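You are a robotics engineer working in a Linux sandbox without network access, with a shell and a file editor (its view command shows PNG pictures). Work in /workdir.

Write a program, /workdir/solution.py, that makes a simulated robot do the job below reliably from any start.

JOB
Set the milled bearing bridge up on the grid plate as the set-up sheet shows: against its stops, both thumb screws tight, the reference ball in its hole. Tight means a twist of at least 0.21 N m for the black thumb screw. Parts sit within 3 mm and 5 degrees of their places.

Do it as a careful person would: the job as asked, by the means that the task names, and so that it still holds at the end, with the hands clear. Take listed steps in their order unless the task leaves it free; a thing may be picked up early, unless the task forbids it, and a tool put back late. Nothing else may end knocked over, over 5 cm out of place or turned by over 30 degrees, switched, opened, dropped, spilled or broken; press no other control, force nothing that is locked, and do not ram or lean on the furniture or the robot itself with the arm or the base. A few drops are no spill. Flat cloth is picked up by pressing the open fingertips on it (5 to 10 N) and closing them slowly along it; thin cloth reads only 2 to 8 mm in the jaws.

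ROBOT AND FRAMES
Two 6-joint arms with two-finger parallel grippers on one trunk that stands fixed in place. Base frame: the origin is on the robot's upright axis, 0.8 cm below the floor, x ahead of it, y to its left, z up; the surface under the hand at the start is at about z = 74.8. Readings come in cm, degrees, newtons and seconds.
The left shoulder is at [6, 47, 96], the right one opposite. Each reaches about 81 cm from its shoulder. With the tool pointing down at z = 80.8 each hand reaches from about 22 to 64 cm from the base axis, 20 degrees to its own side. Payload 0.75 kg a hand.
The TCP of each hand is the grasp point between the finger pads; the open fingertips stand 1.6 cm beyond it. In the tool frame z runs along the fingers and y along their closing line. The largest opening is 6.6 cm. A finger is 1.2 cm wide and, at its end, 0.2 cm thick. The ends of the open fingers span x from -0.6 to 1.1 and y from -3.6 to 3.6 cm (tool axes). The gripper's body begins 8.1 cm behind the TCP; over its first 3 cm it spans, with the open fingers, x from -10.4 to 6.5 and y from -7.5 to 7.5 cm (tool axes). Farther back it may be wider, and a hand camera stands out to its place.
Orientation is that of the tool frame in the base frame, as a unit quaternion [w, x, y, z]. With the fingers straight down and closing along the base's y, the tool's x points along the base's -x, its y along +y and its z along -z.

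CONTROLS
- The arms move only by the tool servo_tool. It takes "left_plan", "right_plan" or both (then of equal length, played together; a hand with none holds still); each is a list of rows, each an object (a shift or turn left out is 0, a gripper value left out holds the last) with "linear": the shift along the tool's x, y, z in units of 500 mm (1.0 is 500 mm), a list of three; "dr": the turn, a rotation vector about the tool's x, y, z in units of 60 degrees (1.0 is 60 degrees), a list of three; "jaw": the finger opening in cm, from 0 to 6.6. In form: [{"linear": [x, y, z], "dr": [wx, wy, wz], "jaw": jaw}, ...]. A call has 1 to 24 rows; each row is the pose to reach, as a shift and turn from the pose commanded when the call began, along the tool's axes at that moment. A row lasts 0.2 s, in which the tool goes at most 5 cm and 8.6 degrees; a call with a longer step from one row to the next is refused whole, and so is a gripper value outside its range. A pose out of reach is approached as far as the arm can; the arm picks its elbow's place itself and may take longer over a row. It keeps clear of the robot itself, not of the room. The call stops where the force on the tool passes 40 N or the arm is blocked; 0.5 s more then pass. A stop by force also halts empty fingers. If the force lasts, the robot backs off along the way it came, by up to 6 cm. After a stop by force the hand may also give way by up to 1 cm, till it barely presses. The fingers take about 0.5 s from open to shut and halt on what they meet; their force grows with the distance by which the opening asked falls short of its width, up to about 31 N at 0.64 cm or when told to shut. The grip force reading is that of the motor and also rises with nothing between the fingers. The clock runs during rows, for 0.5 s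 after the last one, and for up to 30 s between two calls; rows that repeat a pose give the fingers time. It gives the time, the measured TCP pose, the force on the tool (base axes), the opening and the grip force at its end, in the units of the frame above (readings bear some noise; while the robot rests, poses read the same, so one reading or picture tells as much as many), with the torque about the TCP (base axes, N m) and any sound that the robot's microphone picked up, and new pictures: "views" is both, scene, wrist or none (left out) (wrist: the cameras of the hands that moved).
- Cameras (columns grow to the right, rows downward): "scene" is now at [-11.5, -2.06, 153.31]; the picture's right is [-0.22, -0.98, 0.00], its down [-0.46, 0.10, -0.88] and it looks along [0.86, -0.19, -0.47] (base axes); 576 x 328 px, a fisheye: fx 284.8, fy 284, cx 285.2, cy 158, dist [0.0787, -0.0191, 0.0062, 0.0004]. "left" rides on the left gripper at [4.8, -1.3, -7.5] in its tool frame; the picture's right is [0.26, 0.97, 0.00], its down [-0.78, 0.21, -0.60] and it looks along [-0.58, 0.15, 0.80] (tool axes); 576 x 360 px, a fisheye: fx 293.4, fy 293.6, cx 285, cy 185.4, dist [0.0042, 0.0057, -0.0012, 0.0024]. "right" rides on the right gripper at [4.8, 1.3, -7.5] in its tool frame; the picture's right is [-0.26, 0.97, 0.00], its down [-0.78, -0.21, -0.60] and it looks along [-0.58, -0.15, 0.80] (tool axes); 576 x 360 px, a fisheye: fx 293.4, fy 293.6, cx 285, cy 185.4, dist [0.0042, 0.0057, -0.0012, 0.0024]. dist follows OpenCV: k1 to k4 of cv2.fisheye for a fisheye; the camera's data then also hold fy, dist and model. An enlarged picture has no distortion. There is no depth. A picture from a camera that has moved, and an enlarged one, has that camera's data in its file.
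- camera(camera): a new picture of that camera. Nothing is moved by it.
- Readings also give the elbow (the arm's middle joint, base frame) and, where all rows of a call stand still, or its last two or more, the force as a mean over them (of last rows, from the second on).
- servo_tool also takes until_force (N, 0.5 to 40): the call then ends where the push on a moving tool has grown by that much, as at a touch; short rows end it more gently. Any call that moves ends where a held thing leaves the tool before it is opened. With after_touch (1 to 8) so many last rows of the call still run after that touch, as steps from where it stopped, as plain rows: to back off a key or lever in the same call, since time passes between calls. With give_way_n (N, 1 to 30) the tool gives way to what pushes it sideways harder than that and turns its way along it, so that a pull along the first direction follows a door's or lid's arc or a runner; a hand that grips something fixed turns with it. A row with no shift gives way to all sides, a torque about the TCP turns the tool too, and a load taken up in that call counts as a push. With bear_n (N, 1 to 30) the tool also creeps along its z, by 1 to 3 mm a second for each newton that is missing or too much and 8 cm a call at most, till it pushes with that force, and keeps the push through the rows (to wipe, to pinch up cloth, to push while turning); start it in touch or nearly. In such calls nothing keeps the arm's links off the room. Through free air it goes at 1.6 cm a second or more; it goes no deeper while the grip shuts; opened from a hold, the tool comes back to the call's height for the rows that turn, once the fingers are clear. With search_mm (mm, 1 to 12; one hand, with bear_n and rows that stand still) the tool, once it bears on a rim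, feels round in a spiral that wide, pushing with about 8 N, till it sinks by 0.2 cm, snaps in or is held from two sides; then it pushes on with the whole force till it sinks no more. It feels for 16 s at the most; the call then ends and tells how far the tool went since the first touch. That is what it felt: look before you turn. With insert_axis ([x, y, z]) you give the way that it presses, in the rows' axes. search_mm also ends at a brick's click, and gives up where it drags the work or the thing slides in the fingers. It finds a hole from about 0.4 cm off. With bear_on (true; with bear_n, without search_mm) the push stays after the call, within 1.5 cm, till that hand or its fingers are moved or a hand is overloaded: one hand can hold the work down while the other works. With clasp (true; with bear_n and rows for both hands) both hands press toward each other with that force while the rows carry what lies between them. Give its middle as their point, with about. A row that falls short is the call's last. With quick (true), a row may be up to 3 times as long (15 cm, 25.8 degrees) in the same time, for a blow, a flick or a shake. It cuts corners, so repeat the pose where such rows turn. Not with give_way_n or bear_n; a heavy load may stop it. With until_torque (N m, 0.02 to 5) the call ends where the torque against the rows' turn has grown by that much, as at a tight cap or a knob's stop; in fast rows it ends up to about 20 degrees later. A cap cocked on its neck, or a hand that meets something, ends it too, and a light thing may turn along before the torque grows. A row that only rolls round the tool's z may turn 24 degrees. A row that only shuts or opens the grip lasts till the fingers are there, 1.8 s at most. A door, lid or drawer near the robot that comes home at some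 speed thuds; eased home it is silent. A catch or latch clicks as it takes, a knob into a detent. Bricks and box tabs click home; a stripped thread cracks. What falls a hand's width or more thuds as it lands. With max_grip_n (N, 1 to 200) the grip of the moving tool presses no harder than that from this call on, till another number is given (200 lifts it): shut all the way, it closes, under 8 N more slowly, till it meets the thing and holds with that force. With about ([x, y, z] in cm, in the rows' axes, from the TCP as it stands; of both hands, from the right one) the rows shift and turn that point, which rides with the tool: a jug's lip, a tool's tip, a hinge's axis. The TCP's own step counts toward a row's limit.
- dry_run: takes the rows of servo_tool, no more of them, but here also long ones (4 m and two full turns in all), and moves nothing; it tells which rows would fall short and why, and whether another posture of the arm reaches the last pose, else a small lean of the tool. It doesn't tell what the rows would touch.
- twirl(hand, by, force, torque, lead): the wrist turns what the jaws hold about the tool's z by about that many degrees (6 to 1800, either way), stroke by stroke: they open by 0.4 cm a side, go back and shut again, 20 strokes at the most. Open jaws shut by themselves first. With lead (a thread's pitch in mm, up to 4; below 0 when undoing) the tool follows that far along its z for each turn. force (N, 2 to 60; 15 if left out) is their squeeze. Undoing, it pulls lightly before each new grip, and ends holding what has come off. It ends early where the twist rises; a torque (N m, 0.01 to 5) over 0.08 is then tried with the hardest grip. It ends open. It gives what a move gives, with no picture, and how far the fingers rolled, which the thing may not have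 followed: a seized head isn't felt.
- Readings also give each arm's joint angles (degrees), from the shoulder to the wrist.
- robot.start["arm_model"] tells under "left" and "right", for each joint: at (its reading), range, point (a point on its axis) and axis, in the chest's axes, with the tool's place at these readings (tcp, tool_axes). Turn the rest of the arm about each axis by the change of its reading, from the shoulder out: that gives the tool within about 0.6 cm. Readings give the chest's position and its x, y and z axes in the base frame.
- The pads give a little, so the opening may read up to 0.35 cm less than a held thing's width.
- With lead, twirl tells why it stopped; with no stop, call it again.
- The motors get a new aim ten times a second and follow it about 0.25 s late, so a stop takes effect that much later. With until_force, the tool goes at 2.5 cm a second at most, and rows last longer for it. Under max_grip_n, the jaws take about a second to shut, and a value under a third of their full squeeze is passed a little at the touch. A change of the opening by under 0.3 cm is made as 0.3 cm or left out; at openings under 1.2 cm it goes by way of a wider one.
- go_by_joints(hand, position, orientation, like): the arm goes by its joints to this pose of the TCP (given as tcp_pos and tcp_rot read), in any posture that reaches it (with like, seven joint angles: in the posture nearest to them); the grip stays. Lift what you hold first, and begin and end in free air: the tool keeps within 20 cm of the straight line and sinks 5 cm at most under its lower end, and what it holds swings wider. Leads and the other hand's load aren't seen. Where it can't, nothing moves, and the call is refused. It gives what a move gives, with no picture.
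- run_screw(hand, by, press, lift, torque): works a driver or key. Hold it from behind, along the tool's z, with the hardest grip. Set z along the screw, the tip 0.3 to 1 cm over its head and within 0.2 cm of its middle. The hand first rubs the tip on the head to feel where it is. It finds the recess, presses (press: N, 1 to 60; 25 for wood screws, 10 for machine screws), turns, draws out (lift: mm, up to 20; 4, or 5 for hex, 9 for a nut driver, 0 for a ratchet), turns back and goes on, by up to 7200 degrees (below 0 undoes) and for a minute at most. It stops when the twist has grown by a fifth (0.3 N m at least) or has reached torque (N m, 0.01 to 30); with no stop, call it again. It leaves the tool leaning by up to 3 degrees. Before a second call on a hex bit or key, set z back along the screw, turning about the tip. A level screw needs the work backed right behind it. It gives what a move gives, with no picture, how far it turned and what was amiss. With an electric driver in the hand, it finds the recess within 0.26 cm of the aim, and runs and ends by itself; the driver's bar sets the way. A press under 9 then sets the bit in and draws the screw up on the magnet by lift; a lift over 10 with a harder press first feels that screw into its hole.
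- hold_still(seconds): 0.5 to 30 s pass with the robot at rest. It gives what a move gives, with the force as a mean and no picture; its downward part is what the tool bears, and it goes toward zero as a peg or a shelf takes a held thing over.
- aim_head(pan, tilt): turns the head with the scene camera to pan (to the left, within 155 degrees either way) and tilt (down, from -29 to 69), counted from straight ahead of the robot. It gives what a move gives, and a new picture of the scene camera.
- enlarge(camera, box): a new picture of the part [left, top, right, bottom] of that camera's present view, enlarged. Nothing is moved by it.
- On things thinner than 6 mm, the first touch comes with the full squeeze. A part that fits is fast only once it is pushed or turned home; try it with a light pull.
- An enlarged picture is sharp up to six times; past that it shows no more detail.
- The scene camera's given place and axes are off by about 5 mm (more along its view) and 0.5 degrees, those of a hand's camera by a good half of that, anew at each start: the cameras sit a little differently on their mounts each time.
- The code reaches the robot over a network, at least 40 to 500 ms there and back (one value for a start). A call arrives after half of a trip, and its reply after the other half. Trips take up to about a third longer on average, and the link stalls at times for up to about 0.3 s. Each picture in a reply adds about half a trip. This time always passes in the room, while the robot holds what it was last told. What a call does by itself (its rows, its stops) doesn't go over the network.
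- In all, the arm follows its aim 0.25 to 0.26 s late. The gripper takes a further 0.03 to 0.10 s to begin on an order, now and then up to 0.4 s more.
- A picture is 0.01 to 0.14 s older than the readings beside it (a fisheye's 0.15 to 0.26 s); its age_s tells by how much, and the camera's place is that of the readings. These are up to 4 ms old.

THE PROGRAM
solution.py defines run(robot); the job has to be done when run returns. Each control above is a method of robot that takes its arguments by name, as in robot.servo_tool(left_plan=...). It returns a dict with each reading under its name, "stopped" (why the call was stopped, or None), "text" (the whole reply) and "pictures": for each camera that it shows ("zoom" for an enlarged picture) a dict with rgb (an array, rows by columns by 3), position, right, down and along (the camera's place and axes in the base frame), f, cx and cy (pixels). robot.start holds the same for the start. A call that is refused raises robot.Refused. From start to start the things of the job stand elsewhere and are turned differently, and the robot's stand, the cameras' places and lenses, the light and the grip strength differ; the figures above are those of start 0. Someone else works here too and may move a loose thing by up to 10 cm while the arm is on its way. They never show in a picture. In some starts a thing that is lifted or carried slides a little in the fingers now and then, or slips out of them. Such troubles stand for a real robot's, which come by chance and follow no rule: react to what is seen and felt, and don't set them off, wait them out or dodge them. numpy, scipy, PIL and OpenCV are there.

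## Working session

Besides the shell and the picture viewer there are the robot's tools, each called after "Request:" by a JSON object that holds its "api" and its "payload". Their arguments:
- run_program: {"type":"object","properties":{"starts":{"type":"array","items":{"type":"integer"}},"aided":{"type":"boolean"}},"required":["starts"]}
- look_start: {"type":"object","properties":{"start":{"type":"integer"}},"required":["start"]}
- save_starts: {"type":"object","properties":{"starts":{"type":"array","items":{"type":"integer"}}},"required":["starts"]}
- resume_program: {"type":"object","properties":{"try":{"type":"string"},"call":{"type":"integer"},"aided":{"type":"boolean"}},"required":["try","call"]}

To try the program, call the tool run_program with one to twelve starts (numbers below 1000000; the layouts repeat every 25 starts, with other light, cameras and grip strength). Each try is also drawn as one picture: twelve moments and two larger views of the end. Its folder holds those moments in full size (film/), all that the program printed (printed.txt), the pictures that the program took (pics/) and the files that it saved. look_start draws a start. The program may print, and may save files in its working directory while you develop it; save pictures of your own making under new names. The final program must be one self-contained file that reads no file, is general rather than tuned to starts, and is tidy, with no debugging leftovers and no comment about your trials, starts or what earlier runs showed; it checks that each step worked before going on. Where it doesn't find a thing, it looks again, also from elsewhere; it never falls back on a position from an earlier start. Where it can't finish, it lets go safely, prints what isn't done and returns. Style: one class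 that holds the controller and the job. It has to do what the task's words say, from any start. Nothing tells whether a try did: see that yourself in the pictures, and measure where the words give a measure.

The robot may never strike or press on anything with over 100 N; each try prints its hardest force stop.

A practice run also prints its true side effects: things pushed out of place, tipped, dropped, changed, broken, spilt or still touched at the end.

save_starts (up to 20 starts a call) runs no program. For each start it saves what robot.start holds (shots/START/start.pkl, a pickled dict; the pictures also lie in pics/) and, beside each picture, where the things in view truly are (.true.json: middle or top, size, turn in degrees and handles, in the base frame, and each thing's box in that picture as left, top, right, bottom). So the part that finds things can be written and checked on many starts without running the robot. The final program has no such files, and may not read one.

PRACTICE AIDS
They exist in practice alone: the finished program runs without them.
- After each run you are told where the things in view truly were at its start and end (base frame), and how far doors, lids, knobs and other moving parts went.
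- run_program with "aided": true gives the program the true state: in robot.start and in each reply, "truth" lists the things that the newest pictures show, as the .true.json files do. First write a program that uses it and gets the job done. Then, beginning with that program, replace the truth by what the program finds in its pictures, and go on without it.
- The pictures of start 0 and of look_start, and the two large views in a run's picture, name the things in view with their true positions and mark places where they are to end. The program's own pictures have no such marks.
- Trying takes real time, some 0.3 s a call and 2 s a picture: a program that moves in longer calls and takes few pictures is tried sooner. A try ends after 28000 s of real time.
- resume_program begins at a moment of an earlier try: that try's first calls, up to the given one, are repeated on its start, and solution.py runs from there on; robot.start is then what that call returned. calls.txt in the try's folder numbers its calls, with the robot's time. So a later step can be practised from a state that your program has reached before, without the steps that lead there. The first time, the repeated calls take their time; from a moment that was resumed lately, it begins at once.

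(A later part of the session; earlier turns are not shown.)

```bash
cd /workdir && wc -l dev/src/* && cat dev/src/00_head* dev/src/10_geom* dev/src/20_shapes*
```

```text
   14 dev/src/00_head.py
  166 dev/src/10_geom.py
  137 dev/src/20_shapes.py
  133 dev/src/30_vision.py
  155 dev/src/40_fit.py
   92 dev/src/45_grips.py
  152 dev/src/50_control.py
  196 dev/src/60_see.py
  276 dev/src/70_job.py
 1321 total
"""Sets the bearing bridge up on the grid plate, as the set-up sheet shows.

Lengths are in cm and angles in degrees. Poses are 4 x 4 matrices in the plate's frame: origin in the
middle of the hole grid on the plate's top, x from column A to H, y from row 1 to 5, z up.
"""
from itertools import product
from types import SimpleNamespace as Record

import cv2
import numpy as np
from scipy.optimize import least_squares
from scipy.spatial import ConvexHull
from scipy.spatial.transform import Rotation


# ---------------------------------------------------------------- poses

def rot(axis, angle):
    """Rotation matrix about x, y or z; an array of angles gives an array of matrices."""
    angle = np.radians(angle)
    k = "xyz".index(axis)
    i, j = (k + 1) % 3, (k + 2) % 3
    R = np.zeros(np.shape(angle) + (3, 3))
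    R[..., k, k] = 1
    R[..., i, i] = R[..., j, j] = np.cos(angle)
    R[..., j, i] = np.sin(angle)
    R[..., i, j] = -R[..., j, i]
    return R


def frame(place=(0, 0, 0), R=np.eye(3)):
    T = np.zeros(np.broadcast_shapes(np.shape(place)[:-1], R.shape[:-2]) + (4, 4))
    T[..., :3, :3], T[..., :3, 3], T[..., 3, 3] = R, place, 1
    return T


def inverse(T):
    return np.linalg.inv(T)


def at(T, points):
    """Where points, given in the frame T, lie; with an array of frames, for each of them."""
    shift = T[:3, 3] if T.ndim == 2 else T[..., None, :3, 3]
    return np.asarray(points, float) @ np.swapaxes(T[..., :3, :3], -1, -2) + shift


def turn_vector(R):
    return Rotation.from_matrix(R).as_rotvec(degrees=True)


def nudge(numbers):
    """The pose that shifts by the first three numbers and turns by the last three; six() undoes it."""
    return frame(numbers[:3], Rotation.from_rotvec(np.array(numbers[3:], float), degrees=True).as_matrix())


def six(T):
    return np.concatenate([T[..., :3, 3], turn_vector(T[..., :3, :3])], -1)


def length(v):
    return np.linalg.norm(v, axis=-1)


def unit(v):
    return v / (length(v)[..., None] + 1e-12)


def wrap(angle):
    return (angle + 180) % 360 - 180


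def bearing(v):
    return np.degrees(np.arctan2(v[..., 1], v[..., 0]))


def lean(T):
    return np.degrees(np.arccos(np.clip(T[2, 2], -1, 1)))


def raised(T, height):
    return frame([0, 0, height]) @ T


def pointing(heading, tilt):
    """Tool orientation: fingers tilted from straight down toward the heading, closing line level."""
    return rot("z", heading) @ rot("y", -np.asarray(tilt)) @ np.diag([-1.0, 1, -1])


def eased(count):
    """A column of fractions up to 1 that sets off and arrives gently."""
    return (1 - np.cos(np.linspace(0, np.pi, count + 1)[1:, None])) / 2


def between(A, B, step, turn):
    """Poses on the straight way from A (left out) to B."""
    shift, swing = B[:3, 3] - A[:3, 3], turn_vector(B[:3, :3] @ A[:3, :3].T)
    part = eased(int(max(length(shift) / step, length(swing) / turn)) + 2)
    return frame(A[:3, 3] + part * shift, Rotation.from_rotvec(part * swing, degrees=True).as_matrix() @ A[:3, :3])


# ---------------------------------------------------------------- the arms

UPPER_ARM = np.array([5.955, 0, 30.0])
FOREARM, HAND = 30.0, 19.974
FLANGE = np.array([[0, 0, 1.0], [0, 1, 0], [-1, 0, 0]])
LOWEST_AIM = np.array([-173, -100, 17, -173, -103, -173])
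HIGHEST_AIM = np.array([173, 69.3, 176, 173, 124, 173])
OPEN = 6.6
GIVE = np.array([0.6, 0.3, 0.3, 2.0, 1.0, 2.0])          # degrees that a joint yields per N m


def forward(q):
    """Tool pose, counted from the shoulder, at the joint angles q."""
    R = rot("z", q[..., 0]) @ rot("y", q[..., 1])
    place = R @ UPPER_ARM
    R = R @ rot("y", q[..., 2] - 90)
    place = place + R[..., 0] * FOREARM
    R = R @ rot("x", q[..., 3]) @ rot("y", q[..., 4]) @ rot("x", q[..., 5])
    return frame(place + R[..., 0] * HAND, R @ FLANGE)


def backward(T):
    """Joint angles (elbow up, wrist bent down) for a tool pose, or for as far toward it as the arm reaches."""
    wrist = T[..., :3, 3] - T[..., :3, 2] * HAND
    upper, span = length(UPPER_ARM), np.clip(length(wrist), 10, 60.47)
    crank = np.degrees(np.arctan2(UPPER_ARM[0], UPPER_ARM[2]))
    rise = np.arcsin(unit(wrist)[..., 2]) + np.arccos((upper**2 + span**2 - FOREARM**2) / (2 * upper * span))
    bend = np.arccos((upper**2 + FOREARM**2 - span**2) / (2 * upper * FOREARM))
    waist, shoulder, elbow = bearing(wrist), 90 - crank - np.degrees(rise), 180 + crank - np.degrees(bend)
    M = rot("y", 90 - shoulder - elbow) @ rot("z", -waist) @ T[..., :3, :3] @ FLANGE.T
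    wrist = [np.arctan2(M[..., 1, 0], -M[..., 2, 0]), np.arccos(np.clip(M[..., 0, 0], -1, 1)),
             np.arctan2(M[..., 0, 1], M[..., 0, 2])]
    return np.stack([waist, shoulder, elbow, *np.degrees(wrist)], -1)


def weight_torques(q):
    """Torque (N m) with which the arm's own weight turns each joint."""
    upper, slope = rot("y", q[..., 1]), rot("y", q[..., 1] + q[..., 2] - 90)
    roll = slope @ rot("x", q[..., 3])
    hand = np.cross(roll @ rot("y", q[..., 4]) @ rot("x", q[..., 5]) @ [10.4, 0, 1.7], [0, 0, -0.0944])
    elbow = 4.19 * slope[..., 0, 0] + hand[..., 1]
    shoulder = (upper @ [1.153, 0, 6.752])[..., 0] + elbow
    none = np.zeros_like(elbow)
    return np.stack([none, shoulder, elbow, (hand * roll[..., 0]).sum(-1), (hand * roll[..., 1]).sum(-1), none], -1)


def trailing(torques, way):
    """How far each joint comes to rest from its aim, under these torques, after moving that way."""
    sag = np.array([0, 0.135, 0.11, 0.7, 0.25, 0]) * torques
    friction = np.array([0.12, 0.2, 0.17, 0.13, 0.18, 0.12]) + 0.075 * np.abs(torques)
    return sag - way * friction


def aims_along(start, path):
    """Aims that lead the joints along the path, each ahead of its joint by the sag and the friction."""
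    path = np.vstack([start, path])
    steps = np.diff(path, axis=0)
    ways = np.clip(steps / (0.08 * np.abs(steps).max(1, keepdims=True) + 1e-6), -1, 1)
    return path - trailing(weight_torques(path), np.vstack([ways[0], ways]))


def yielding(q, force):
    """How far past the angles q to aim so that the tool pushes with this force (N, along the base's axes)."""
    moves = forward(q[..., None, :] + 0.01 * np.eye(6))[..., :3, 3] - forward(q)[..., None, :3, 3]
    return GIVE * np.degrees(moves @ force)


def comfort(q):
    """Degrees left to the nearest joint limit, the stretched elbow or the straight wrist; below 0 if there are none."""
    return np.minimum(q - [-150, -60, 24, -140, 16, -160], [150, 66, 150, 140, 115, 160] - q).min(-1)


def sweep(start, end):
    """Joint angles that lead evenly from start (left out) to end."""
    poses = forward(np.linspace(start, end, 11))
    steps = inverse(poses[:-1]) @ poses[1:]
    count = max(length(steps[:, :3, 3]).sum() / 2.2, length(turn_vector(steps[:, :3, :3])).sum() / 4.5,
                np.abs(end - start).max() / 8)
    return start + (end - start) * eased(int(count) + 3)


# ---------------------------------------------------------------- shapes

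COLOURS = [None, "blue", "red", "yellow", "black"]


def solid(points, colour=None):
    """Convex solid: its planes, and its edges with the normals of the two faces that meet there."""
    points = np.asarray(points, float)
    hull = ConvexHull(points)
    ends, faces = [], []
    for face, neighbours in enumerate(hull.neighbors):
        for k, other in enumerate(neighbours):
            normals = hull.equations[[face, other], :3]
            if face < other and normals[0] @ normals[1] < 0.9999:
                ends.append(points[np.delete(hull.simplices[face], k)])
                faces.append(normals)
    middle = (points.min(0) + points.max(0)) / 2
    return Record(planes=np.unique(hull.equations.round(5), axis=0), ends=np.array(ends), faces=np.array(faces),
                  corners=points[hull.vertices], middle=middle, radius=length(points - middle).max(),
                  colour=COLOURS.index(colour))


def box(xs, ys, zs, colour=None, bevel=0.0):
    corners = np.array(list(product(xs, ys, zs)), float)
    inward = np.sign(corners.mean(0) - corners) * bevel
    return solid(np.concatenate([corners + inward * way for way in 1 - np.eye(3)]), colour)


def circle(radius, x, y, z, count=32):
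    return rot("z", np.arange(count) * 360 / count) @ [radius * 1.002, 0, 0] + [x, y, z]


def turned(profile, colour=None, x=0, y=0):
    """Solid of revolution about an upright axis, from pairs of radius and height."""
    return solid(np.concatenate([circle(radius, x, y, z) for radius, z in profile]), colour)


def shape(*solids, rings=()):
    """A thing's solids, and the rims (radius, x, y, z) of the holes in its top."""
    corners = np.concatenate([piece.corners for piece in solids])
    skin = np.concatenate([np.linspace(*piece.ends.swapaxes(0, 1), 12).reshape(-1, 3) for piece in solids])
    return Record(solids=solids, rings=rings, corners=corners, middle=(corners.min(0) + corners.max(0)) / 2,
                  skin=skin[np.unique(skin.round(), axis=0, return_index=True)[1]])


def finger(side, gap):
    outline = [(-0.22, 1.6, 0, 0.15), (0.78, 1.6, 0, 0.15), (-2.3, -3.6, 0.52, 2.5), (1.75, -3.6, 0.52, 2.5),
               (-2.95, -5.2, 0.68, 2.75), (2.04, -5.2, 0.68, 2.75)]
    blade = [(x, side * (gap / 2 + y), z) for x, z, *faces in outline for y in faces]
    root = box((-2.95, 2.75), (side * (gap / 2 + 0.6), side * (gap / 2 + 2.8)), (-7.0, -4.0))
    return solid(blade), root


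SPIGOT = turned([(0.26, -1.1), (0.39, -0.95), (0.39, 0)])
SHAPES = {
    "support": shape(turned([(0.75, 0), (0.8, 0.05), (0.8, 1.85), (0.72, 2.0)], "blue"), SPIGOT),
    "pin": shape(turned([(0.55, 0), (0.6, 0.05), (0.6, 3.75), (0.45, 4.0)], "red"), SPIGOT),
    "ball": shape(turned([(1.25 * np.sin(a), 4.7 - 1.25 * np.cos(a)) for a in np.linspace(0.1, 3.04, 16)]),
                  turned([(0.81, 0), (0.81, 1.71)]), turned([(0.81, 1.71), (0.35, 2.62)]),
                  turned([(0.35, 2.3), (0.35, 3.6)]), SPIGOT),
    "clamp": shape(box((-0.9, 5.4), (-1, 1), (3.2, 4.2), "yellow", 0.1),
                   box((-0.9, 0.9), (-1, 1), (0, 3.25), "yellow", 0.05),
                   SPIGOT, rings=[(0.45, 3, 0, 4.08), (0.58, 3, 0, 4.2)]),
    "screw": shape(turned([(1.39, 0.83), (1.39, 2.15)], "black"), turned([(0.78, 0), (0.78, 0.9)], "black"),
                   turned([(0.3, -4.7), (0.39, -4.58), (0.39, 0.1)])),
    "bridge": shape(box((-6.83, 6.83), (-2.87, 2.87), (0, 1.2)), turned([(2.15, 1.2), (2.15, 3.15), (2.07, 3.23)], x=2.07),
                    box((-1.83, 0.3), (-0.37, 0.37), (1.2, 2.22)),
                    rings=[(1.31, 2.07, 0, 3.23), (0.49, -3.02, 1.31, 1.2), (0.49, -3.02, -1.31, 1.2)]),
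}
ROUND = ("support", "pin", "ball", "screw")
PLATE = shape(box((-13.3, 13.3), (-8.8, 8.3), (-3, 0)))
BENCH = -2.05
GROUND = shape(box((-150, 150), (-100, 100), (-20, 0)))
HOLES = {f"{letter}{row + 1}": np.array([3 * (column - 3.5), 3 * (row - 2), 0])
         for column, letter in enumerate("ABCDEFGH") for row in range(5)}
GRID = np.array(list(HOLES.values()))
BORE, CHAMFER = 0.41, 0.1


def body(form, pose=np.eye(4)):
    return Record(shape=form, pose=pose)


def distance_to(bodies, points, far=3.8):
    """Distance of each point from the nearest body (below 0 inside), cut off at far."""
    flat = points.reshape(-1, 3)
    nearest = np.full(len(flat), far)
    for thing in bodies:
        local = at(inverse(thing.pose), flat)
        for piece in thing.shape.solids:
            near = np.flatnonzero(length(local - piece.middle) < piece.radius + far)
            outside = (local[near] @ piece.planes[:, :3].T + piece.planes[:, 3]).max(1)
            nearest[near] = np.minimum(nearest[near], outside)
    return nearest.reshape(points.shape[:-1])


def hidden_by(bodies, eye, points, margin):
    """Which points the bodies, grown by the margin, hide from the eye."""
    hidden = np.zeros(len(points), bool)
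    for thing in bodies:
        back = inverse(thing.pose)
        start, ends = at(back, eye), at(back, points)
        for piece in thing.shape.solids:
            offset = piece.middle - start
            if (unit(ends - start) @ offset).max() ** 2 < offset @ offset - (piece.radius + 0.2) ** 2:
                continue
            height = piece.planes[:, :3] @ start + piece.planes[:, 3] - margin
            slope = (ends - start) @ piece.planes[:, :3].T
            cut = -height / np.where(np.abs(slope) < 1e-9, 1e-9, slope)
            enter, leave = np.where(slope < 0, cut, 0).max(1), np.where(slope >= 0, cut, 1).min(1)
            hidden |= enter < np.minimum(leave, 1 - 3 * max(margin, 0) / length(ends - start))
    return hidden


def outline(thing, eye, count):
    """Points on the thing's edges that face the eye, in its own frame.

    With each come the edge's direction, the way out of the silhouette (zero on inner edges) and its colour.
    """
    eye = at(inverse(thing.pose), eye)
    edges = []
    for piece in thing.shape.solids:
        facing = np.einsum("efk,ek->ef", piece.faces, eye - piece.ends[:, 0]) > 0
        rim = facing[:, 0] != facing[:, 1]
        keep = rim | facing.all(1) & ((piece.faces[:, 0] * piece.faces[:, 1]).sum(1) < 0.85)
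        edges.append((piece.ends[keep], (piece.faces.sum(1) * rim[:, None])[keep], np.full(keep.sum(), piece.colour)))
    for radius, x, y, z in thing.shape.rings:
        if eye[2] > z + 1:
            ring = circle(radius, x, y, z)
            edges.append((np.stack([ring, np.roll(ring, 1, 0)], 1), np.zeros_like(ring), np.zeros(len(ring), int)))
    ends, out, colours = (np.concatenate(part) for part in zip(*edges))
    spans = ends[:, 1] - ends[:, 0]
    total = np.cumsum(length(spans))
    marks = (np.arange(count) + 0.5) * total[-1] / count
    k = np.searchsorted(total, marks)
    return ends[k, 1] - unit(spans[k]) * (total[k] - marks)[:, None], unit(spans[k]), out[k], colours[k]
```

```bash
cd /workdir && cat dev/src/30_vision* dev/src/40_fit*
```

```text
# ---------------------------------------------------------------- pictures

def picture(data):
    """A picture with its lens; `given` is the camera's pose in the base frame as the robot tells it."""
    U, _, V = np.linalg.svd(np.array([data["right"], data["down"], data["along"]]).T)
    return Record(rgb=np.asarray(data["rgb"], np.float32), given=frame(data["position"], U @ V), pose=None,
                  focal=np.array([data["f"], data.get("fy", data["f"])]),
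                  centre=np.array([data["cx"], data["cy"]]),
                  fisheye=np.array(data["dist"]) if data.get("model") == "fisheye" else None, screens=[])


def swell(shot, angle):
    return 1 + sum(k * angle ** (2 * n + 2) for n, k in enumerate(shot.fisheye))


def pixels(shot, points, pose=None):
    P = at(inverse(shot.pose if pose is None else pose), points)
    if shot.fisheye is None:
        return shot.centre + shot.focal * P[..., :2] / np.maximum(P[..., 2:], 1e-3)
    angle = np.arctan2(length(P[..., :2]), P[..., 2])
    return shot.centre + shot.focal * unit(P[..., :2]) * (angle * swell(shot, angle))[..., None]


def rays(shot, spots):
    flat = (np.asarray(spots, float) - shot.centre) / shot.focal
    if shot.fisheye is None:
        angle = np.arctan(length(flat))
    else:
        angle = length(flat)
        for _ in range(8):
            angle = length(flat) / swell(shot, angle)
    return np.concatenate([unit(flat) * np.sin(angle)[..., None], np.cos(angle)[..., None]], -1) @ shot.pose[:3, :3].T


def on_level(shot, spots, height):
    """Where the rays through these pixels meet the level plane at that height."""
    way, eye = rays(shot, spots), shot.pose[:3, 3]
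    return eye + way * (height - eye[2]) / way[..., 2:]


def inside(shot, spots, border=0):
    return ((spots >= border) & (spots <= np.array(shot.rgb.shape[1::-1]) - 1 - border)).all(-1)


def sample(image, spots):
    spots = spots.astype(np.float32)
    return cv2.remap(image, spots[..., 0], spots[..., 1], cv2.INTER_LINEAR, borderMode=cv2.BORDER_REPLICATE)


def plate_guesses(shot, height):
    """Poses, in the frame of the picture's pose, of dark patches of the plate's size, the likeliest first."""
    grey = np.log(shot.rgb.mean(2) + 10)
    steps = np.arange(-110.0, 111)
    level = np.stack(np.meshgrid(steps, steps, [height]), -1)[:, :, 0]
    found = []
    for yaw in range(0, 180, 5):
        points = level @ rot("z", yaw).T
        spots = pixels(shot, points)
        top = sample(grey, spots)
        within, ends, flanks = (cv2.blur(top, size) for size in ((23, 15), (2, 15), (23, 2)))
        around = np.min([np.roll(ends, 16, 1), np.roll(ends, -16, 1), np.roll(flanks, 11, 0), np.roll(flanks, -11, 0)], 0)
        contrast = around - within - np.sqrt(np.abs(cv2.blur(top * top, (23, 15)) - within**2))
        peaks = (contrast == cv2.dilate(contrast, np.ones((21, 21)))) & (contrast > 0) & inside(shot, spots, 15)
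        found += [(merit, place, yaw) for merit, place in zip(contrast[peaks], points[peaks])]
    guesses = []
    for _, place, yaw in sorted(found, key=lambda entry: -entry[0]):
        if all(length(place - other[:3, 3]) > 10 for other in guesses):
            guesses.append(frame(place, rot("z", yaw if rot("z", yaw)[:, 1] @ place > 0 else yaw + 180)))
    return guesses


def dark_spots(shot):
    """Middles and areas of the small patches that are much darker than all round them."""
    grey = cv2.GaussianBlur(shot.rgb.mean(2), (0, 0), 0.7)
    ground = cv2.morphologyEx(cv2.morphologyEx(grey, cv2.MORPH_OPEN, np.ones((7, 7))), cv2.MORPH_CLOSE, np.ones((45, 45)))
    depth = np.clip((0.62 - grey / (ground + 1)) / 0.3, 0, 1)
    count, labels, stats, _ = cv2.connectedComponentsWithStats((depth > 0).astype(np.uint8))
    rows, columns = np.indices(grey.shape)
    area, across, down = (np.bincount(labels.ravel(), (depth * w).ravel(), count) for w in (1, columns, rows))
    whole = inside(shot, stats[:, :2], 1) & inside(shot, stats[:, :2] + stats[:, 2:4] - 1, 1)
    keep = whole & (area > 4) & (area < 3000)
    return np.c_[across, down][keep] / area[keep, None], area[keep]


def grid_view(shot, pose):
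    """For a camera at this pose: the point that each hole's dark part centres on, and its area in pixels."""
    away = GRID - pose[:3, 3]
    steep = np.maximum(-away[:, 2], 1e-3) / length(away[:, :2])
    level = unit(away * [1, 1, 0])
    near, far = np.minimum(CHAMFER / steep, CHAMFER), CHAMFER / steep
    points = GRID - level * ((near + far) / 2)[:, None]
    spots = pixels(shot, points, pose)
    a = pixels(shot, points + level * np.maximum(BORE + (near - far) / 2, 0)[:, None], pose) - spots
    b = pixels(shot, points + np.cross(level, [0, 0, BORE]), pose) - spots
    area = np.pi * np.abs(a[:, 0] * b[:, 1] - a[:, 1] * b[:, 0])
    return points, spots, np.where((steep > 0.27) & inside(shot, spots, 3), area, 0)


def match_grid(shot, spots, areas, pose, tolerances):
    """Refines a camera pose on the plate's holes. Gives the pose, how sure it is, and the holes matched."""
    if len(spots) < 4:
        return None
    for tolerance in tolerances:
        points, expected, area = grid_view(shot, pose)
        apart = length(expected[:, None] - spots)
        misfit = np.abs(np.sqrt(areas) - np.sqrt(area)[:, None]) > 1.2 + (0.08 + 0.02 * tolerance) * np.sqrt(areas)
        apart[misfit | (area[:, None] < 8)] = np.inf
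        partner = apart.argmin(1)
        used = (apart.min(1) < tolerance) & (apart.argmin(0)[partner] == np.arange(len(GRID)))
        if used.sum() < 4:
            return None
        fit = least_squares(lambda x: np.r_[(pixels(shot, points[used], pose @ nudge(x)) - spots[partner[used]]).ravel(),
                                            0.2 * x], np.zeros(6), loss="soft_l1", f_scale=0.4)
        pose = pose @ nudge(fit.x)
    error = np.sqrt(np.mean(fit.fun[:-6] ** 2))
    return Record(pose=pose, used=used, error=error, spread=inverse(fit.jac.T @ fit.jac) * max(error, 0.25) ** 2)


def search_grid(shot, pose, pivot, shift, swing):
    """Matches the grid from many guesses round a rough camera pose and gives the match with the most holes."""
    spots, areas = dark_spots(shot)
    random = np.random.default_rng(0)
    best = None
    for k in range(60):
        guess = frame(pivot) @ nudge(random.normal(size=6) * np.r_[shift, swing] * min(k / 8, 1)) @ frame(-pivot) @ pose
        match = match_grid(shot, spots, areas, guess, (16, 9, 5, 2))
        if match and (best is None or match.used.sum() - 4 * match.error > best.used.sum() - 4 * best.error):
            best = match
            if best.used.sum() >= 37:
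                break
    return best


# ---------------------------------------------------------------- fitting shapes to pictures

def colours_of(rgb):
    """Masks of the pixels that have no particular colour, or one of COLOURS."""
    some = rgb[::8, ::8].reshape(-1, 3) + 1
    cast = some[some.min(1) > 0.65 * some.max(1)].sum(0) + 1000
    even = cv2.GaussianBlur(rgb, (0, 0), 1.0) * (cast.mean() / cast / 255)
    hue, richness, light = cv2.split(cv2.cvtColor(even, cv2.COLOR_RGB2HSV))
    return np.array([np.zeros(hue.shape, bool),
                     (np.abs(wrap(hue - 212)) < 30) & (richness > 0.3) & (light > 0.13),
                     (np.abs(wrap(hue - 358)) < 28) & (richness > 0.36) & (light > 0.1),
                     (np.abs(wrap(hue - 45)) < 18) & (richness > 0.45) & (light > 0.12),
                     light < 0.33])


def edge_map(shot):
    """For eight directions, each pixel's distance from the nearest edge that runs that way; and the colour masks."""
    if not hasattr(shot, "cache"):
        smooth = cv2.GaussianBlur(np.sqrt(shot.rgb + 12), (0, 0), 1.1) * 40
        gx, gy = cv2.Sobel(smooth, cv2.CV_32F, 1, 0), cv2.Sobel(smooth, cv2.CV_32F, 0, 1)
        noise = max(np.median(np.hypot(gx, gy)), 7)
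        edges = cv2.Canny(gx.astype(np.int16), gy.astype(np.int16), 2.5 * noise, 4.2 * noise, L2gradient=True) > 0
        twice = np.degrees(np.arctan2(2 * (gx * gy).sum(2), (gx * gx - gy * gy).sum(2)))
        apart = [cv2.distanceTransform((~(edges & (np.abs(wrap(twice - 45 * k)) < 42))).astype(np.uint8), cv2.DIST_L2, 3)
                 for k in range(8)]
        shot.cache = np.array(apart), colours_of(shot.rgb)
    return shot.cache


def trace(thing, shot, screens, count=260, border=4):
    """The part of a thing's outline that the picture should show."""
    eye = shot.pose[:3, 3]
    points, along, out, colours = outline(thing, eye, count)
    R = thing.pose[:3, :3]
    points, along, out = at(thing.pose, points), along @ R.T, out @ R.T
    spots = pixels(shot, points)
    run = pixels(shot, points + 0.01 * along) - spots
    normals = unit(run)[:, ::-1] * [1, -1]
    outward = np.sign(((pixels(shot, points + 0.01 * out) - spots) * normals).sum(1))
    scale = shot.focal[0] / length(points - eye)
    keep = (inside(shot, spots, border) & (length(run) > 0.003 * scale) & ~hidden_by([thing], eye, points, -0.012)
            & ~hidden_by([*screens, *shot.screens], eye, points, 0.06))
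    return Record(shot=shot, points=points[keep], spots=spots[keep], normals=normals[keep], scale=scale[keep],
                  outward=outward[keep], colours=(colours * (outward != 0))[keep],
                  bins=np.round(bearing(normals[keep]) / 22.5).astype(int) % 8)


def agreement(line, spots, slack):
    """How well an outline, moved to these pixels, lies on the picture's edges and round its colour (0 to 1)."""
    apart, masks = edge_map(line.shot)

    def lookup(stack, layer, where):
        column, row = np.moveaxis(np.clip(where + 0.5, 0, np.array(stack.shape[:0:-1]) - 1).astype(int), -1, 0)
        return stack[layer, row, column]

    edges = np.exp(-0.5 * (lookup(apart, line.bins, spots) / slack) ** 2).mean(-1)
    tinted = line.colours > 0
    if tinted.sum() < 5:
        return edges
    within = (spots - line.normals * (0.2 * line.scale * line.outward)[:, None])[..., tinted, :]
    return edges * np.clip(0.15 + 1.3 * lookup(masks, line.colours[tinted], within).mean(-1), 0, 1)


def sightings(form, stances, shot, wanted):
    """The likeliest poses of a thing in the picture. Each of the stances may be shifted sideways to wanted places."""
    colour = form.solids[0].colour
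    apart, masks = edge_map(shot)
    telling = cv2.erode(masks[colour].astype(np.uint8), np.ones((3, 3))) if colour else (apart.min(0) < 1).astype(np.uint8)
    tile = int(min(0.22 * shot.focal[0], 192))
    spots = np.argwhere(cv2.dilate(telling, np.ones((41, 41)))[::4, ::4])[:, ::-1] * 4
    tiles = spots // tile @ [1, 100]
    found = []
    for stance, ground in stances:
        middle = at(stance, form.middle)
        places = on_level(shot, spots, middle[2])
        fitting = wanted(places, ground) & (rays(shot, spots)[:, 2] < -0.3)
        for number in np.unique(tiles[fitting]):
            members = np.flatnonzero(fitting & (tiles == number))
            centre = places[members].mean(0)
            line = trace(body(form, frame(centre - middle) @ stance), shot, [body(GROUND, frame([0, 0, ground]))], 90, -999)
            if len(line.spots) >= 30:
                moved = line.spots + (spots[members] - pixels(shot, centre))[:, None]
                merit = agreement(line, moved, 2 + 0.015 * np.ptp(line.spots, axis=0).max())
                for _ in range(3):
                    place = places[members[merit.argmax()]]
                    found.append((merit.max(), frame(place - middle) @ stance, ground))
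                    merit[length(places[members] - place) < 2] = 0
    return sorted(found, key=lambda entry: -entry[0])


def edge_offsets(line, reach):
    """How far across the outline the picture's edge lies at each point, in pixels, and whether there is one."""
    steps = np.arange(-reach - 1.5, reach + 1.6, 0.5)
    across = line.spots[:, None] + steps[:, None] * line.normals[:, None]
    along = line.normals[:, None, ::-1] * [1, -1]
    profile = np.mean([sample(line.shot.rgb, across + k * along) for k in (-2, -1, 0, 1, 2)], 0)
    slope = length(profile[:, 4:] + profile[:, 3:-1] - profile[:, 1:-3] - profile[:, :-4])
    before, here, after, steps = slope[:, :-2], slope[:, 1:-1], slope[:, 2:], steps[3:-3]
    merit = np.sqrt(here) * (here >= before) * (here > after) * (here > 12) * np.exp(-(steps / reach) ** 2)
    best = np.arange(len(merit)), merit.argmax(1)
    bend = np.minimum(before[best] - 2 * here[best] + after[best], -1e-6)
    return steps[best[1]] + np.clip(0.25 * (before[best] - after[best]) / bend, -0.5, 0.5), merit[best] > 0


def fit_body(thing, shots, doubt, screens=(), pivot=None):
    """Fits a thing's outline to the pictures.

    doubt is how far it may be off: along and about the axes of pivot, a frame fixed to the thing.
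    Gives the pose, and the share of the outline that the pictures confirm.
    """
    doubt = np.array(doubt, float)
    pivot = np.eye(4) if pivot is None else pivot
    random = np.random.default_rng(0)

    def posed(x):
        return thing.pose @ pivot @ nudge(x[:6] * doubt) @ inverse(pivot)

    def traces(x):
        pose = posed(x)
        lines = [trace(body(thing.shape, pose), shot, screens) for shot in shots]
        lines = [line for line in lines if len(line.spots) >= 12]
        for line in lines:
            moved = [at(posed(x + step) @ inverse(pose), line.points) for step in 0.01 * np.eye(7)[:6]]
            line.slopes = (pixels(line.shot, np.array(moved)) - line.spots) / 0.01
        return lines

    x, cloud = np.zeros(7), np.eye(6)
    for stage in range(5):
        lines = traces(x)
        if not lines:
            return Record(pose=thing.pose, merit=0.0, share=0.0, count=0, spread=doubt)
        tries = random.multivariate_normal(np.zeros(6), cloud, 2500 if stage == 0 else 800)
        merit = -0.004 * ((x[:6] + tries) ** 2).sum(1)
        for line in lines:
            moves = np.tensordot(tries, line.slopes, 1)
            merit += agreement(line, line.spots + moves, max(0.25 * moves.std(), 1.2)) / len(lines)
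        best = tries[np.argsort(-merit)[:25]]
        x[:6] += best[0]
        cloud = 0.5 * (best - best[0]).T @ (best - best[0]) / len(best)
    for reach in (5, 3, 2, 2):
        lines = traces(x) or lines
        offsets, found = (np.concatenate(part) for part in zip(*(edge_offsets(line, reach) for line in lines)))
        J = np.concatenate([np.c_[(line.slopes * line.normals).sum(2).T, 0.006 * line.scale * line.outward] for line in lines])
        noise = np.concatenate([0.4 + 0.008 * line.scale for line in lines])
        step = np.zeros(7)
        for width in np.linspace(reach, 1.2, 5):
            weight = found / (1 + ((offsets - J @ step) / (width * noise)) ** 2) ** 2 / (2.5 * noise) ** 2
            spread = inverse(J.T * weight @ J + np.eye(7))
            step = spread @ (J.T * weight @ offsets - x)
        x += step
    confirmed = found & (np.abs(offsets - J @ step) < 2 * noise)
    lines = traces(x) or lines
    merit = np.mean([agreement(line, line.spots, 1.2 + 0.015 * line.scale) for line in lines])
    return Record(pose=posed(x), merit=merit, share=confirmed.mean(), count=confirmed.sum(), spread=np.sqrt(np.diag(spread))[:6] * doubt)
```

```bash
cd /workdir && cat dev/src/45_grips* dev/src/50_control*
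```

```text
# ---------------------------------------------------------------- the set-up sheet, and ways to hold and rest the parts

SHEET = ([("support", hole, frame(HOLES[hole])) for hole in ("C3", "F3", "D2")]
         + [("pin", hole, frame(HOLES[hole])) for hole in ("C4", "F4", "B2")]
         + [("bridge", "the stops", frame([-0.05, -0.5, 2]))]
         + [("clamp", hole, frame(HOLES[hole], rot("z", yaw))) for hole, yaw in (("A3", 0), ("H3", 180))]
         + [("screw", hole, frame(HOLES[hole] + [0, 0, 4.2])) for hole in ("B3", "G3")]
         + [("ball", "H5", frame(HOLES["H5"]))])
PITCH, THREAD = 0.125, 0.5          # the thumb screws' pitch, and how far they go in by turning
TWIST = 0.2                         # N m at which a stroke on a thumb screw ends
BRIDGE_WEIGHT = 1.6                 # N
RACKED = ("support", "pin", "ball")

# Where a part is held: the point, the hand's heading, how far the fingertips pass the point, and the width there.
HOLDS = {"support": [((0, 0, 1.45), 0, 0.9, 1.6)],
         "pin": [((0, 0, 2.9), 0, 1.3, 1.2)],
         "ball": [((0, 0, 4.7), 0, 1.4, 2.4)],
         "screw": [((0, 0, 1.6), 0, 0.9, 2.8)],
         "bridge": [((2.07, 0, 2.6), heading, 1.0, 4.4) for heading in range(0, 360, 10)],
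         "clamp": [((1.2, 0, 3.8), 0, 1.1, 2.0), ((1.2, 0, 3.8), 180, 1.1, 2.0),
                   ((2.25, 0, 4.0), 90, 0.45, 6.3), ((2.25, 0, 4.0), 270, 0.45, 6.3)]}
# Roll and pitch in which a part lies still on a flat top.
RESTS = {"support": [(0, 90), (0, 180)], "pin": [(0, 90)], "ball": [(0, 84.6)], "screw": [(0, 79.3), (0, 180)],
         "bridge": [(0, 0)], "clamp": [(90, 0), (-90, 0), (0, 39), (0, -90), (0, 180)]}
# Height of a part's origin in its holder, and in a spare hole of the plate.
STORED = {"support": -0.3, "pin": -0.3, "ball": -0.3, "clamp": -0.3, "screw": 3.4, "bridge": BENCH}
PLUGGED = {"support": 0, "pin": 0, "ball": 0, "clamp": 0, "screw": 3.3}
TIPS = np.array([0.28, 0, 1.6])     # between the fingertips, in the tool's frame


def hand_balls(gap):
    """Balls (x, y, z and radius, in the tool's frame) that stand for the hand at this opening."""
    blade = [(x, gap / 2 + y, 1.6 - back, 0) for back in (0, 0.7, 1.5, 2.5, 3.7, 5.2, 6.8)
             for x in np.linspace(-0.22 - 0.4 * back, 0.78 + 0.19 * back, 2 if back < 1 else 3)
             for y in (0.1 * back, min(0.15 + 0.45 * back, 2.75))]
    housing = [(-0.2, 1.5, -9, 1.9), (-0.2, 4, -9, 1.9), (-0.2, 6.2, -9, 2.0), (5.3, 1.4, -8.25, 1.7),
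               (-9.6, 1, -11.3, 2.4), (0, 1.5, -14, 2.4), (0, 1.5, -19, 2.4)]
    half = np.array(blade + housing)
    return np.vstack([half, half * [1, -1, 1, 1]])


def clearance(bodies, tools, balls):
    return (distance_to(bodies, at(tools, balls[..., :3])) - balls[..., 3]).min(-1)


def grip_at(pose, width, cost):
    """A grip: the tool's pose in the part's frame, the part's width there, and how awkward it is."""
    opening = min(width + 1.4, OPEN)
    return Record(pose=pose, width=width, opening=opening, balls=hand_balls(opening), cost=cost + (opening == OPEN))


def grips_for(kind):
    grips = []
    for (point, heading, reach, width), tilt, side, shallow in product(
            HOLDS[kind], (5, 18, 30, 38, 45, 52, 90, 128, 140), (1, -1), (False, True)):
        pose = frame(point, pointing(heading, side * tilt)) @ frame([0, 0, 0.25 if shallow else reach] - TIPS)
        if clearance([body(SHAPES[kind])], pose, hand_balls(width + 0.3)) > 0.06:
            grips.append(grip_at(pose, width, min((tilt - 22) ** 2 / 700, 2) + 2 * shallow + (side < 0)))
    return grips


def rests(kind, ground, step):
    """The poses, at all yaws, in which a part may lie at the origin of a top at that height."""
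    form = SHAPES[kind]
    turns = [rot("z", yaw) @ rot("y", pitch) @ rot("x", roll)
             for roll, pitch in RESTS[kind] for yaw in range(0, 1 if pitch == 180 and kind in ROUND else 360, step)]
    return [frame([*-(R @ form.middle)[:2], ground - (form.corners @ R[2]).min()], R) for R in turns]


def holder(kind, pose):
    """The piece of its holder round a stored part."""
    if kind == "clamp":
        return body(shape(box((-2.5, 7.2), (-3.5, 3.5), (-3, 0)), box((4.2, 5.55), (-2.7, 2.7), (0, 3.2))), pose)
    return body(shape(box((-2.7, 2.7), (-3.5, 3.5), (-7, 0))), frame(pose[:3, 3]))


def alike(kind, pose):
    """The poses of a part that cannot be told from this one."""
    return pose @ frame(R=rot("z", np.arange(0, 360 if kind in ROUND else 1, 10)))


def stop_gaps(goal, pose):
    """How far the bridge at this pose stays off each of the pins that it touches at its goal."""
    points = np.array([[-6.85, -2.5, 0.6], [-4.45, 2.9, 0.6], [4.55, 2.9, 0.6]])
    return ((at(inverse(goal) @ pose, points) - points) * [[1, 0, 0], [0, -1, 0], [0, -1, 0]]).sum(1)


def level_pivot(thing):
    """A frame at the thing's middle with the plate's axes, given in the thing's frame."""
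    return frame(thing.shape.middle, thing.pose[:3, :3].T)

# ---------------------------------------------------------------- the controller and the job

class SetUp:
    """The controller and the job. A step that does not work raises RuntimeError and is tried again."""

    def __init__(self, robot):
        self.robot = robot
        self.arms = [Record(name=name, side=side, root=np.eye(4), offset=np.zeros(6), flex=np.zeros(6), fix=np.eye(4),
                            shoulder=np.add(robot.start["chest position"], robot.start["arm_model"][name]["point"][1]),
                            lens=picture(robot.start["pictures"][name]), views=[],
                            aim=None, jaw=OPEN, load=None, parked=False)
                     for name, side in (("left", 1), ("right", -1))]
        self.note(robot.start)
        for arm in self.arms:
            arm.mount = arm.told_mount = inverse(arm.told) @ arm.lens.given
        self.base = None                # the robot's base frame
        self.scene = None               # the head camera's view
        self.fixed = [body(PLATE), body(GROUND, frame([0, 0, BENCH]))]
        self.fences = [body(GROUND, frame([0, 8.5, BENCH], rot("x", 63)))]      # the sheets that stand behind the plate
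        self.parts = [Record(kind=kind, shape=SHAPES[kind], grips=grips_for(kind),
                             pose=None, home=None, last=None, in_hand=None, goal=None) for kind, _, _ in SHEET]

    # ------------------------------------------------------------ readings

    def call(self, control, **arguments):
        try:
            reply = getattr(self.robot, control)(**arguments)
        except self.robot.Refused as refusal:
            raise RuntimeError(f"{control} was refused: {refusal}") from refusal
        self.note(reply)
        return reply

    def note(self, reply):
        for arm in self.arms:
            if f"{arm.name}_tcp_pos" in reply:
                w, *xyz = reply[f"{arm.name}_tcp_rot"]
                arm.told = frame(reply[f"{arm.name}_tcp_pos"], Rotation.from_quat([*xyz, w]).as_matrix())
                arm.q = backward(frame(-arm.shoulder) @ arm.told)
                arm.gap = reply[f"{arm.name}_finger_gap"]
                arm.wrench = np.r_[reply[f"{arm.name}_wrist_force"], reply[f"{arm.name}_ft_torque"]]

    def tool(self, arm, q=None):
        """Where the tool truly is when the joints read q."""
        q = arm.q if q is None else q
        return arm.fix @ arm.root @ forward(q + arm.offset + arm.flex * weight_torques(q))

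    def joints(self, arm, T):
        """What the joints read when the tool truly is at T."""
        q = backward(inverse(arm.fix @ arm.root) @ T) - arm.offset
        return q - arm.flex * weight_torques(q)

    # ------------------------------------------------------------ moving

    def jump(self, arm, q):
        """Sends the arm to the aim q by an absolute order, so that its aim is known afterwards."""
        T = frame(arm.shoulder) @ forward(q)
        like = np.insert(q * [-arm.side, 1, 1, -arm.side, 1, -arm.side], 2, 0)
        self.call("go_by_joints", hand=arm.name, position=T[:3, 3].tolist(), like=like.tolist(),
                  orientation=np.roll(Rotation.from_matrix(T[:3, :3]).as_quat(), 1).tolist())
        arm.aim = np.array(q, float)

    def play(self, arm, rows, **options):
        """Runs rows of joint aims and jaw openings. Tells whether the twist ended them."""
        steps, last = [], arm.aim
        for aim, jaw in rows:
            aim = np.clip(aim, LOWEST_AIM, HIGHEST_AIM)
            step = inverse(forward(last)) @ forward(aim)
            count = int(max(length(step[:3, 3]) / 4.5, length(turn_vector(step[:3, :3])) / 7.5)) + 1
            steps += [(last + (aim - last) * (k + 1) / count, jaw) for k in range(count)]
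            last = aim
        arm.parked = False
        for first in range(0, len(steps), 24):
            part = steps[first:first + 24]
            moves = inverse(forward(arm.aim)) @ forward(np.array([aim for aim, _ in part]))
            plan = [{"linear": (T[:3, 3] / 50).tolist(), "dr": (turn_vector(T[:3, :3]) / 60).tolist(), "jaw": float(jaw)}
                    for T, (_, jaw) in zip(moves, part)]
            reply = self.call("servo_tool", **{f"{arm.name}_plan": plan}, **options)
            arm.aim, arm.jaw = part[-1]
            if reply["stopped"]:
                arm.aim = arm.q - trailing(weight_torques(arm.q), 0)
                if "until_torque" not in options:
                    raise RuntimeError(f"the {arm.name} arm was stopped: {reply['stopped']}")
                return True
        return False

    def aims(self, arm, path):
        weight = BRIDGE_WEIGHT if arm.load and arm.load.kind == "bridge" else 0
        return list(aims_along(arm.q, path) + yielding(np.vstack([arm.q, path]), [0, 0, weight]))

    def drive(self, arm, path, jaw=None):
        self.play(arm, [(aim, arm.jaw if jaw is None else jaw) for aim in self.aims(arm, path)])

    def line(self, arm, *poses, pace=0.6):
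        """Joint angles that lead the tool straight from each pose to the next, by about pace cm a row."""
        legs = [between(A, B, pace, 4 * pace) for A, B in zip(poses, poses[1:]) if not np.allclose(A, B)]
        return self.joints(arm, np.concatenate([*legs, poses[-1][None]]))

    def glide(self, arm, *poses, pace=0.6):
        self.drive(arm, self.line(arm, self.tool(arm), *poses, pace=pace))

    def jaws(self, arm, jaw, **options):
        self.play(arm, [(arm.aim, jaw)] * 2, **options)

    def bodies(self, without):
        return self.fixed + [part for part in self.parts if part.pose is not None and part is not without]

    def travel(self, arm, T, jaw=None):
        """Goes up, across and down to T, no higher than it takes to clear everything."""
        for other in self.arms:
            if other is not arm:
                self.park(other)
        here, balls = self.tool(arm), hand_balls(max(arm.gap, jaw or 0))
        if arm.load:
            balls = np.vstack([balls, np.pad(at(arm.load.in_hand, arm.load.shape.skin), ((0, 0), (0, 1)))])
        for level in min(here[2, 3], T[2, 3]) + np.arange(0, 16, 1.5):
            A, B = (raised(X, max(level - X[2, 3], 0)) for X in (here, T))
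            start, end = self.joints(arm, A), self.joints(arm, B)
            if clearance(self.bodies(None) + self.fences, self.tool(arm, np.linspace(start, end, 40)), balls).min() > 1.3:
                break
        self.drive(arm, np.vstack([self.line(arm, here, A, pace=1.2), sweep(start, end), self.line(arm, B, T, pace=1.2)]), jaw)

    def settle(self, arm, T, point, slack, height=0.7):
        """Comes down to T; where that point of the tool misses its place, it comes down again, aimed off."""
        aimed = T
        for attempt in range(6):
            self.glide(arm, raised(aimed, height), aimed, pace=0.5)
            miss = at(T, point) - at(self.tool(arm), point)
            across = unit(T[:2, 1]) @ miss[:2]
            if max(abs(across) / slack, length(miss[:2]) / max(slack, 0.12)) < 1 + attempt / 5:
                break
            aimed = frame(0.6 * miss) @ aimed

    def sink(self, arm, height, push=0.0):
        """Goes on straight down till the TCP is at that height, and presses for a moment with that force."""
        here = self.tool(arm)
        path = self.line(arm, here, raised(here, height - here[2, 3]), pace=0.35)
        aims = self.aims(arm, path)
        if push:
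            aims[-1:-1] = [aims[-2] + yielding(path[-1], [0, 0, -push * part]) for part in (0.5, 1, 1, 1, 0.3)]
        self.play(arm, [(aim, arm.jaw) for aim in aims])

    def rise(self, arm):
        here = self.tool(arm)
        if arm.views and here[2, 3] < 13:
            self.glide(arm, raised(here, 14 - here[2, 3]), pace=1.0)

    def park(self, arm):
        if not arm.parked:
            self.rise(arm)
            self.jump(arm, np.array([60.0 * arm.side, -30, 118, 0, 90, 0]))
            arm.parked, arm.fix = True, np.eye(4)
```

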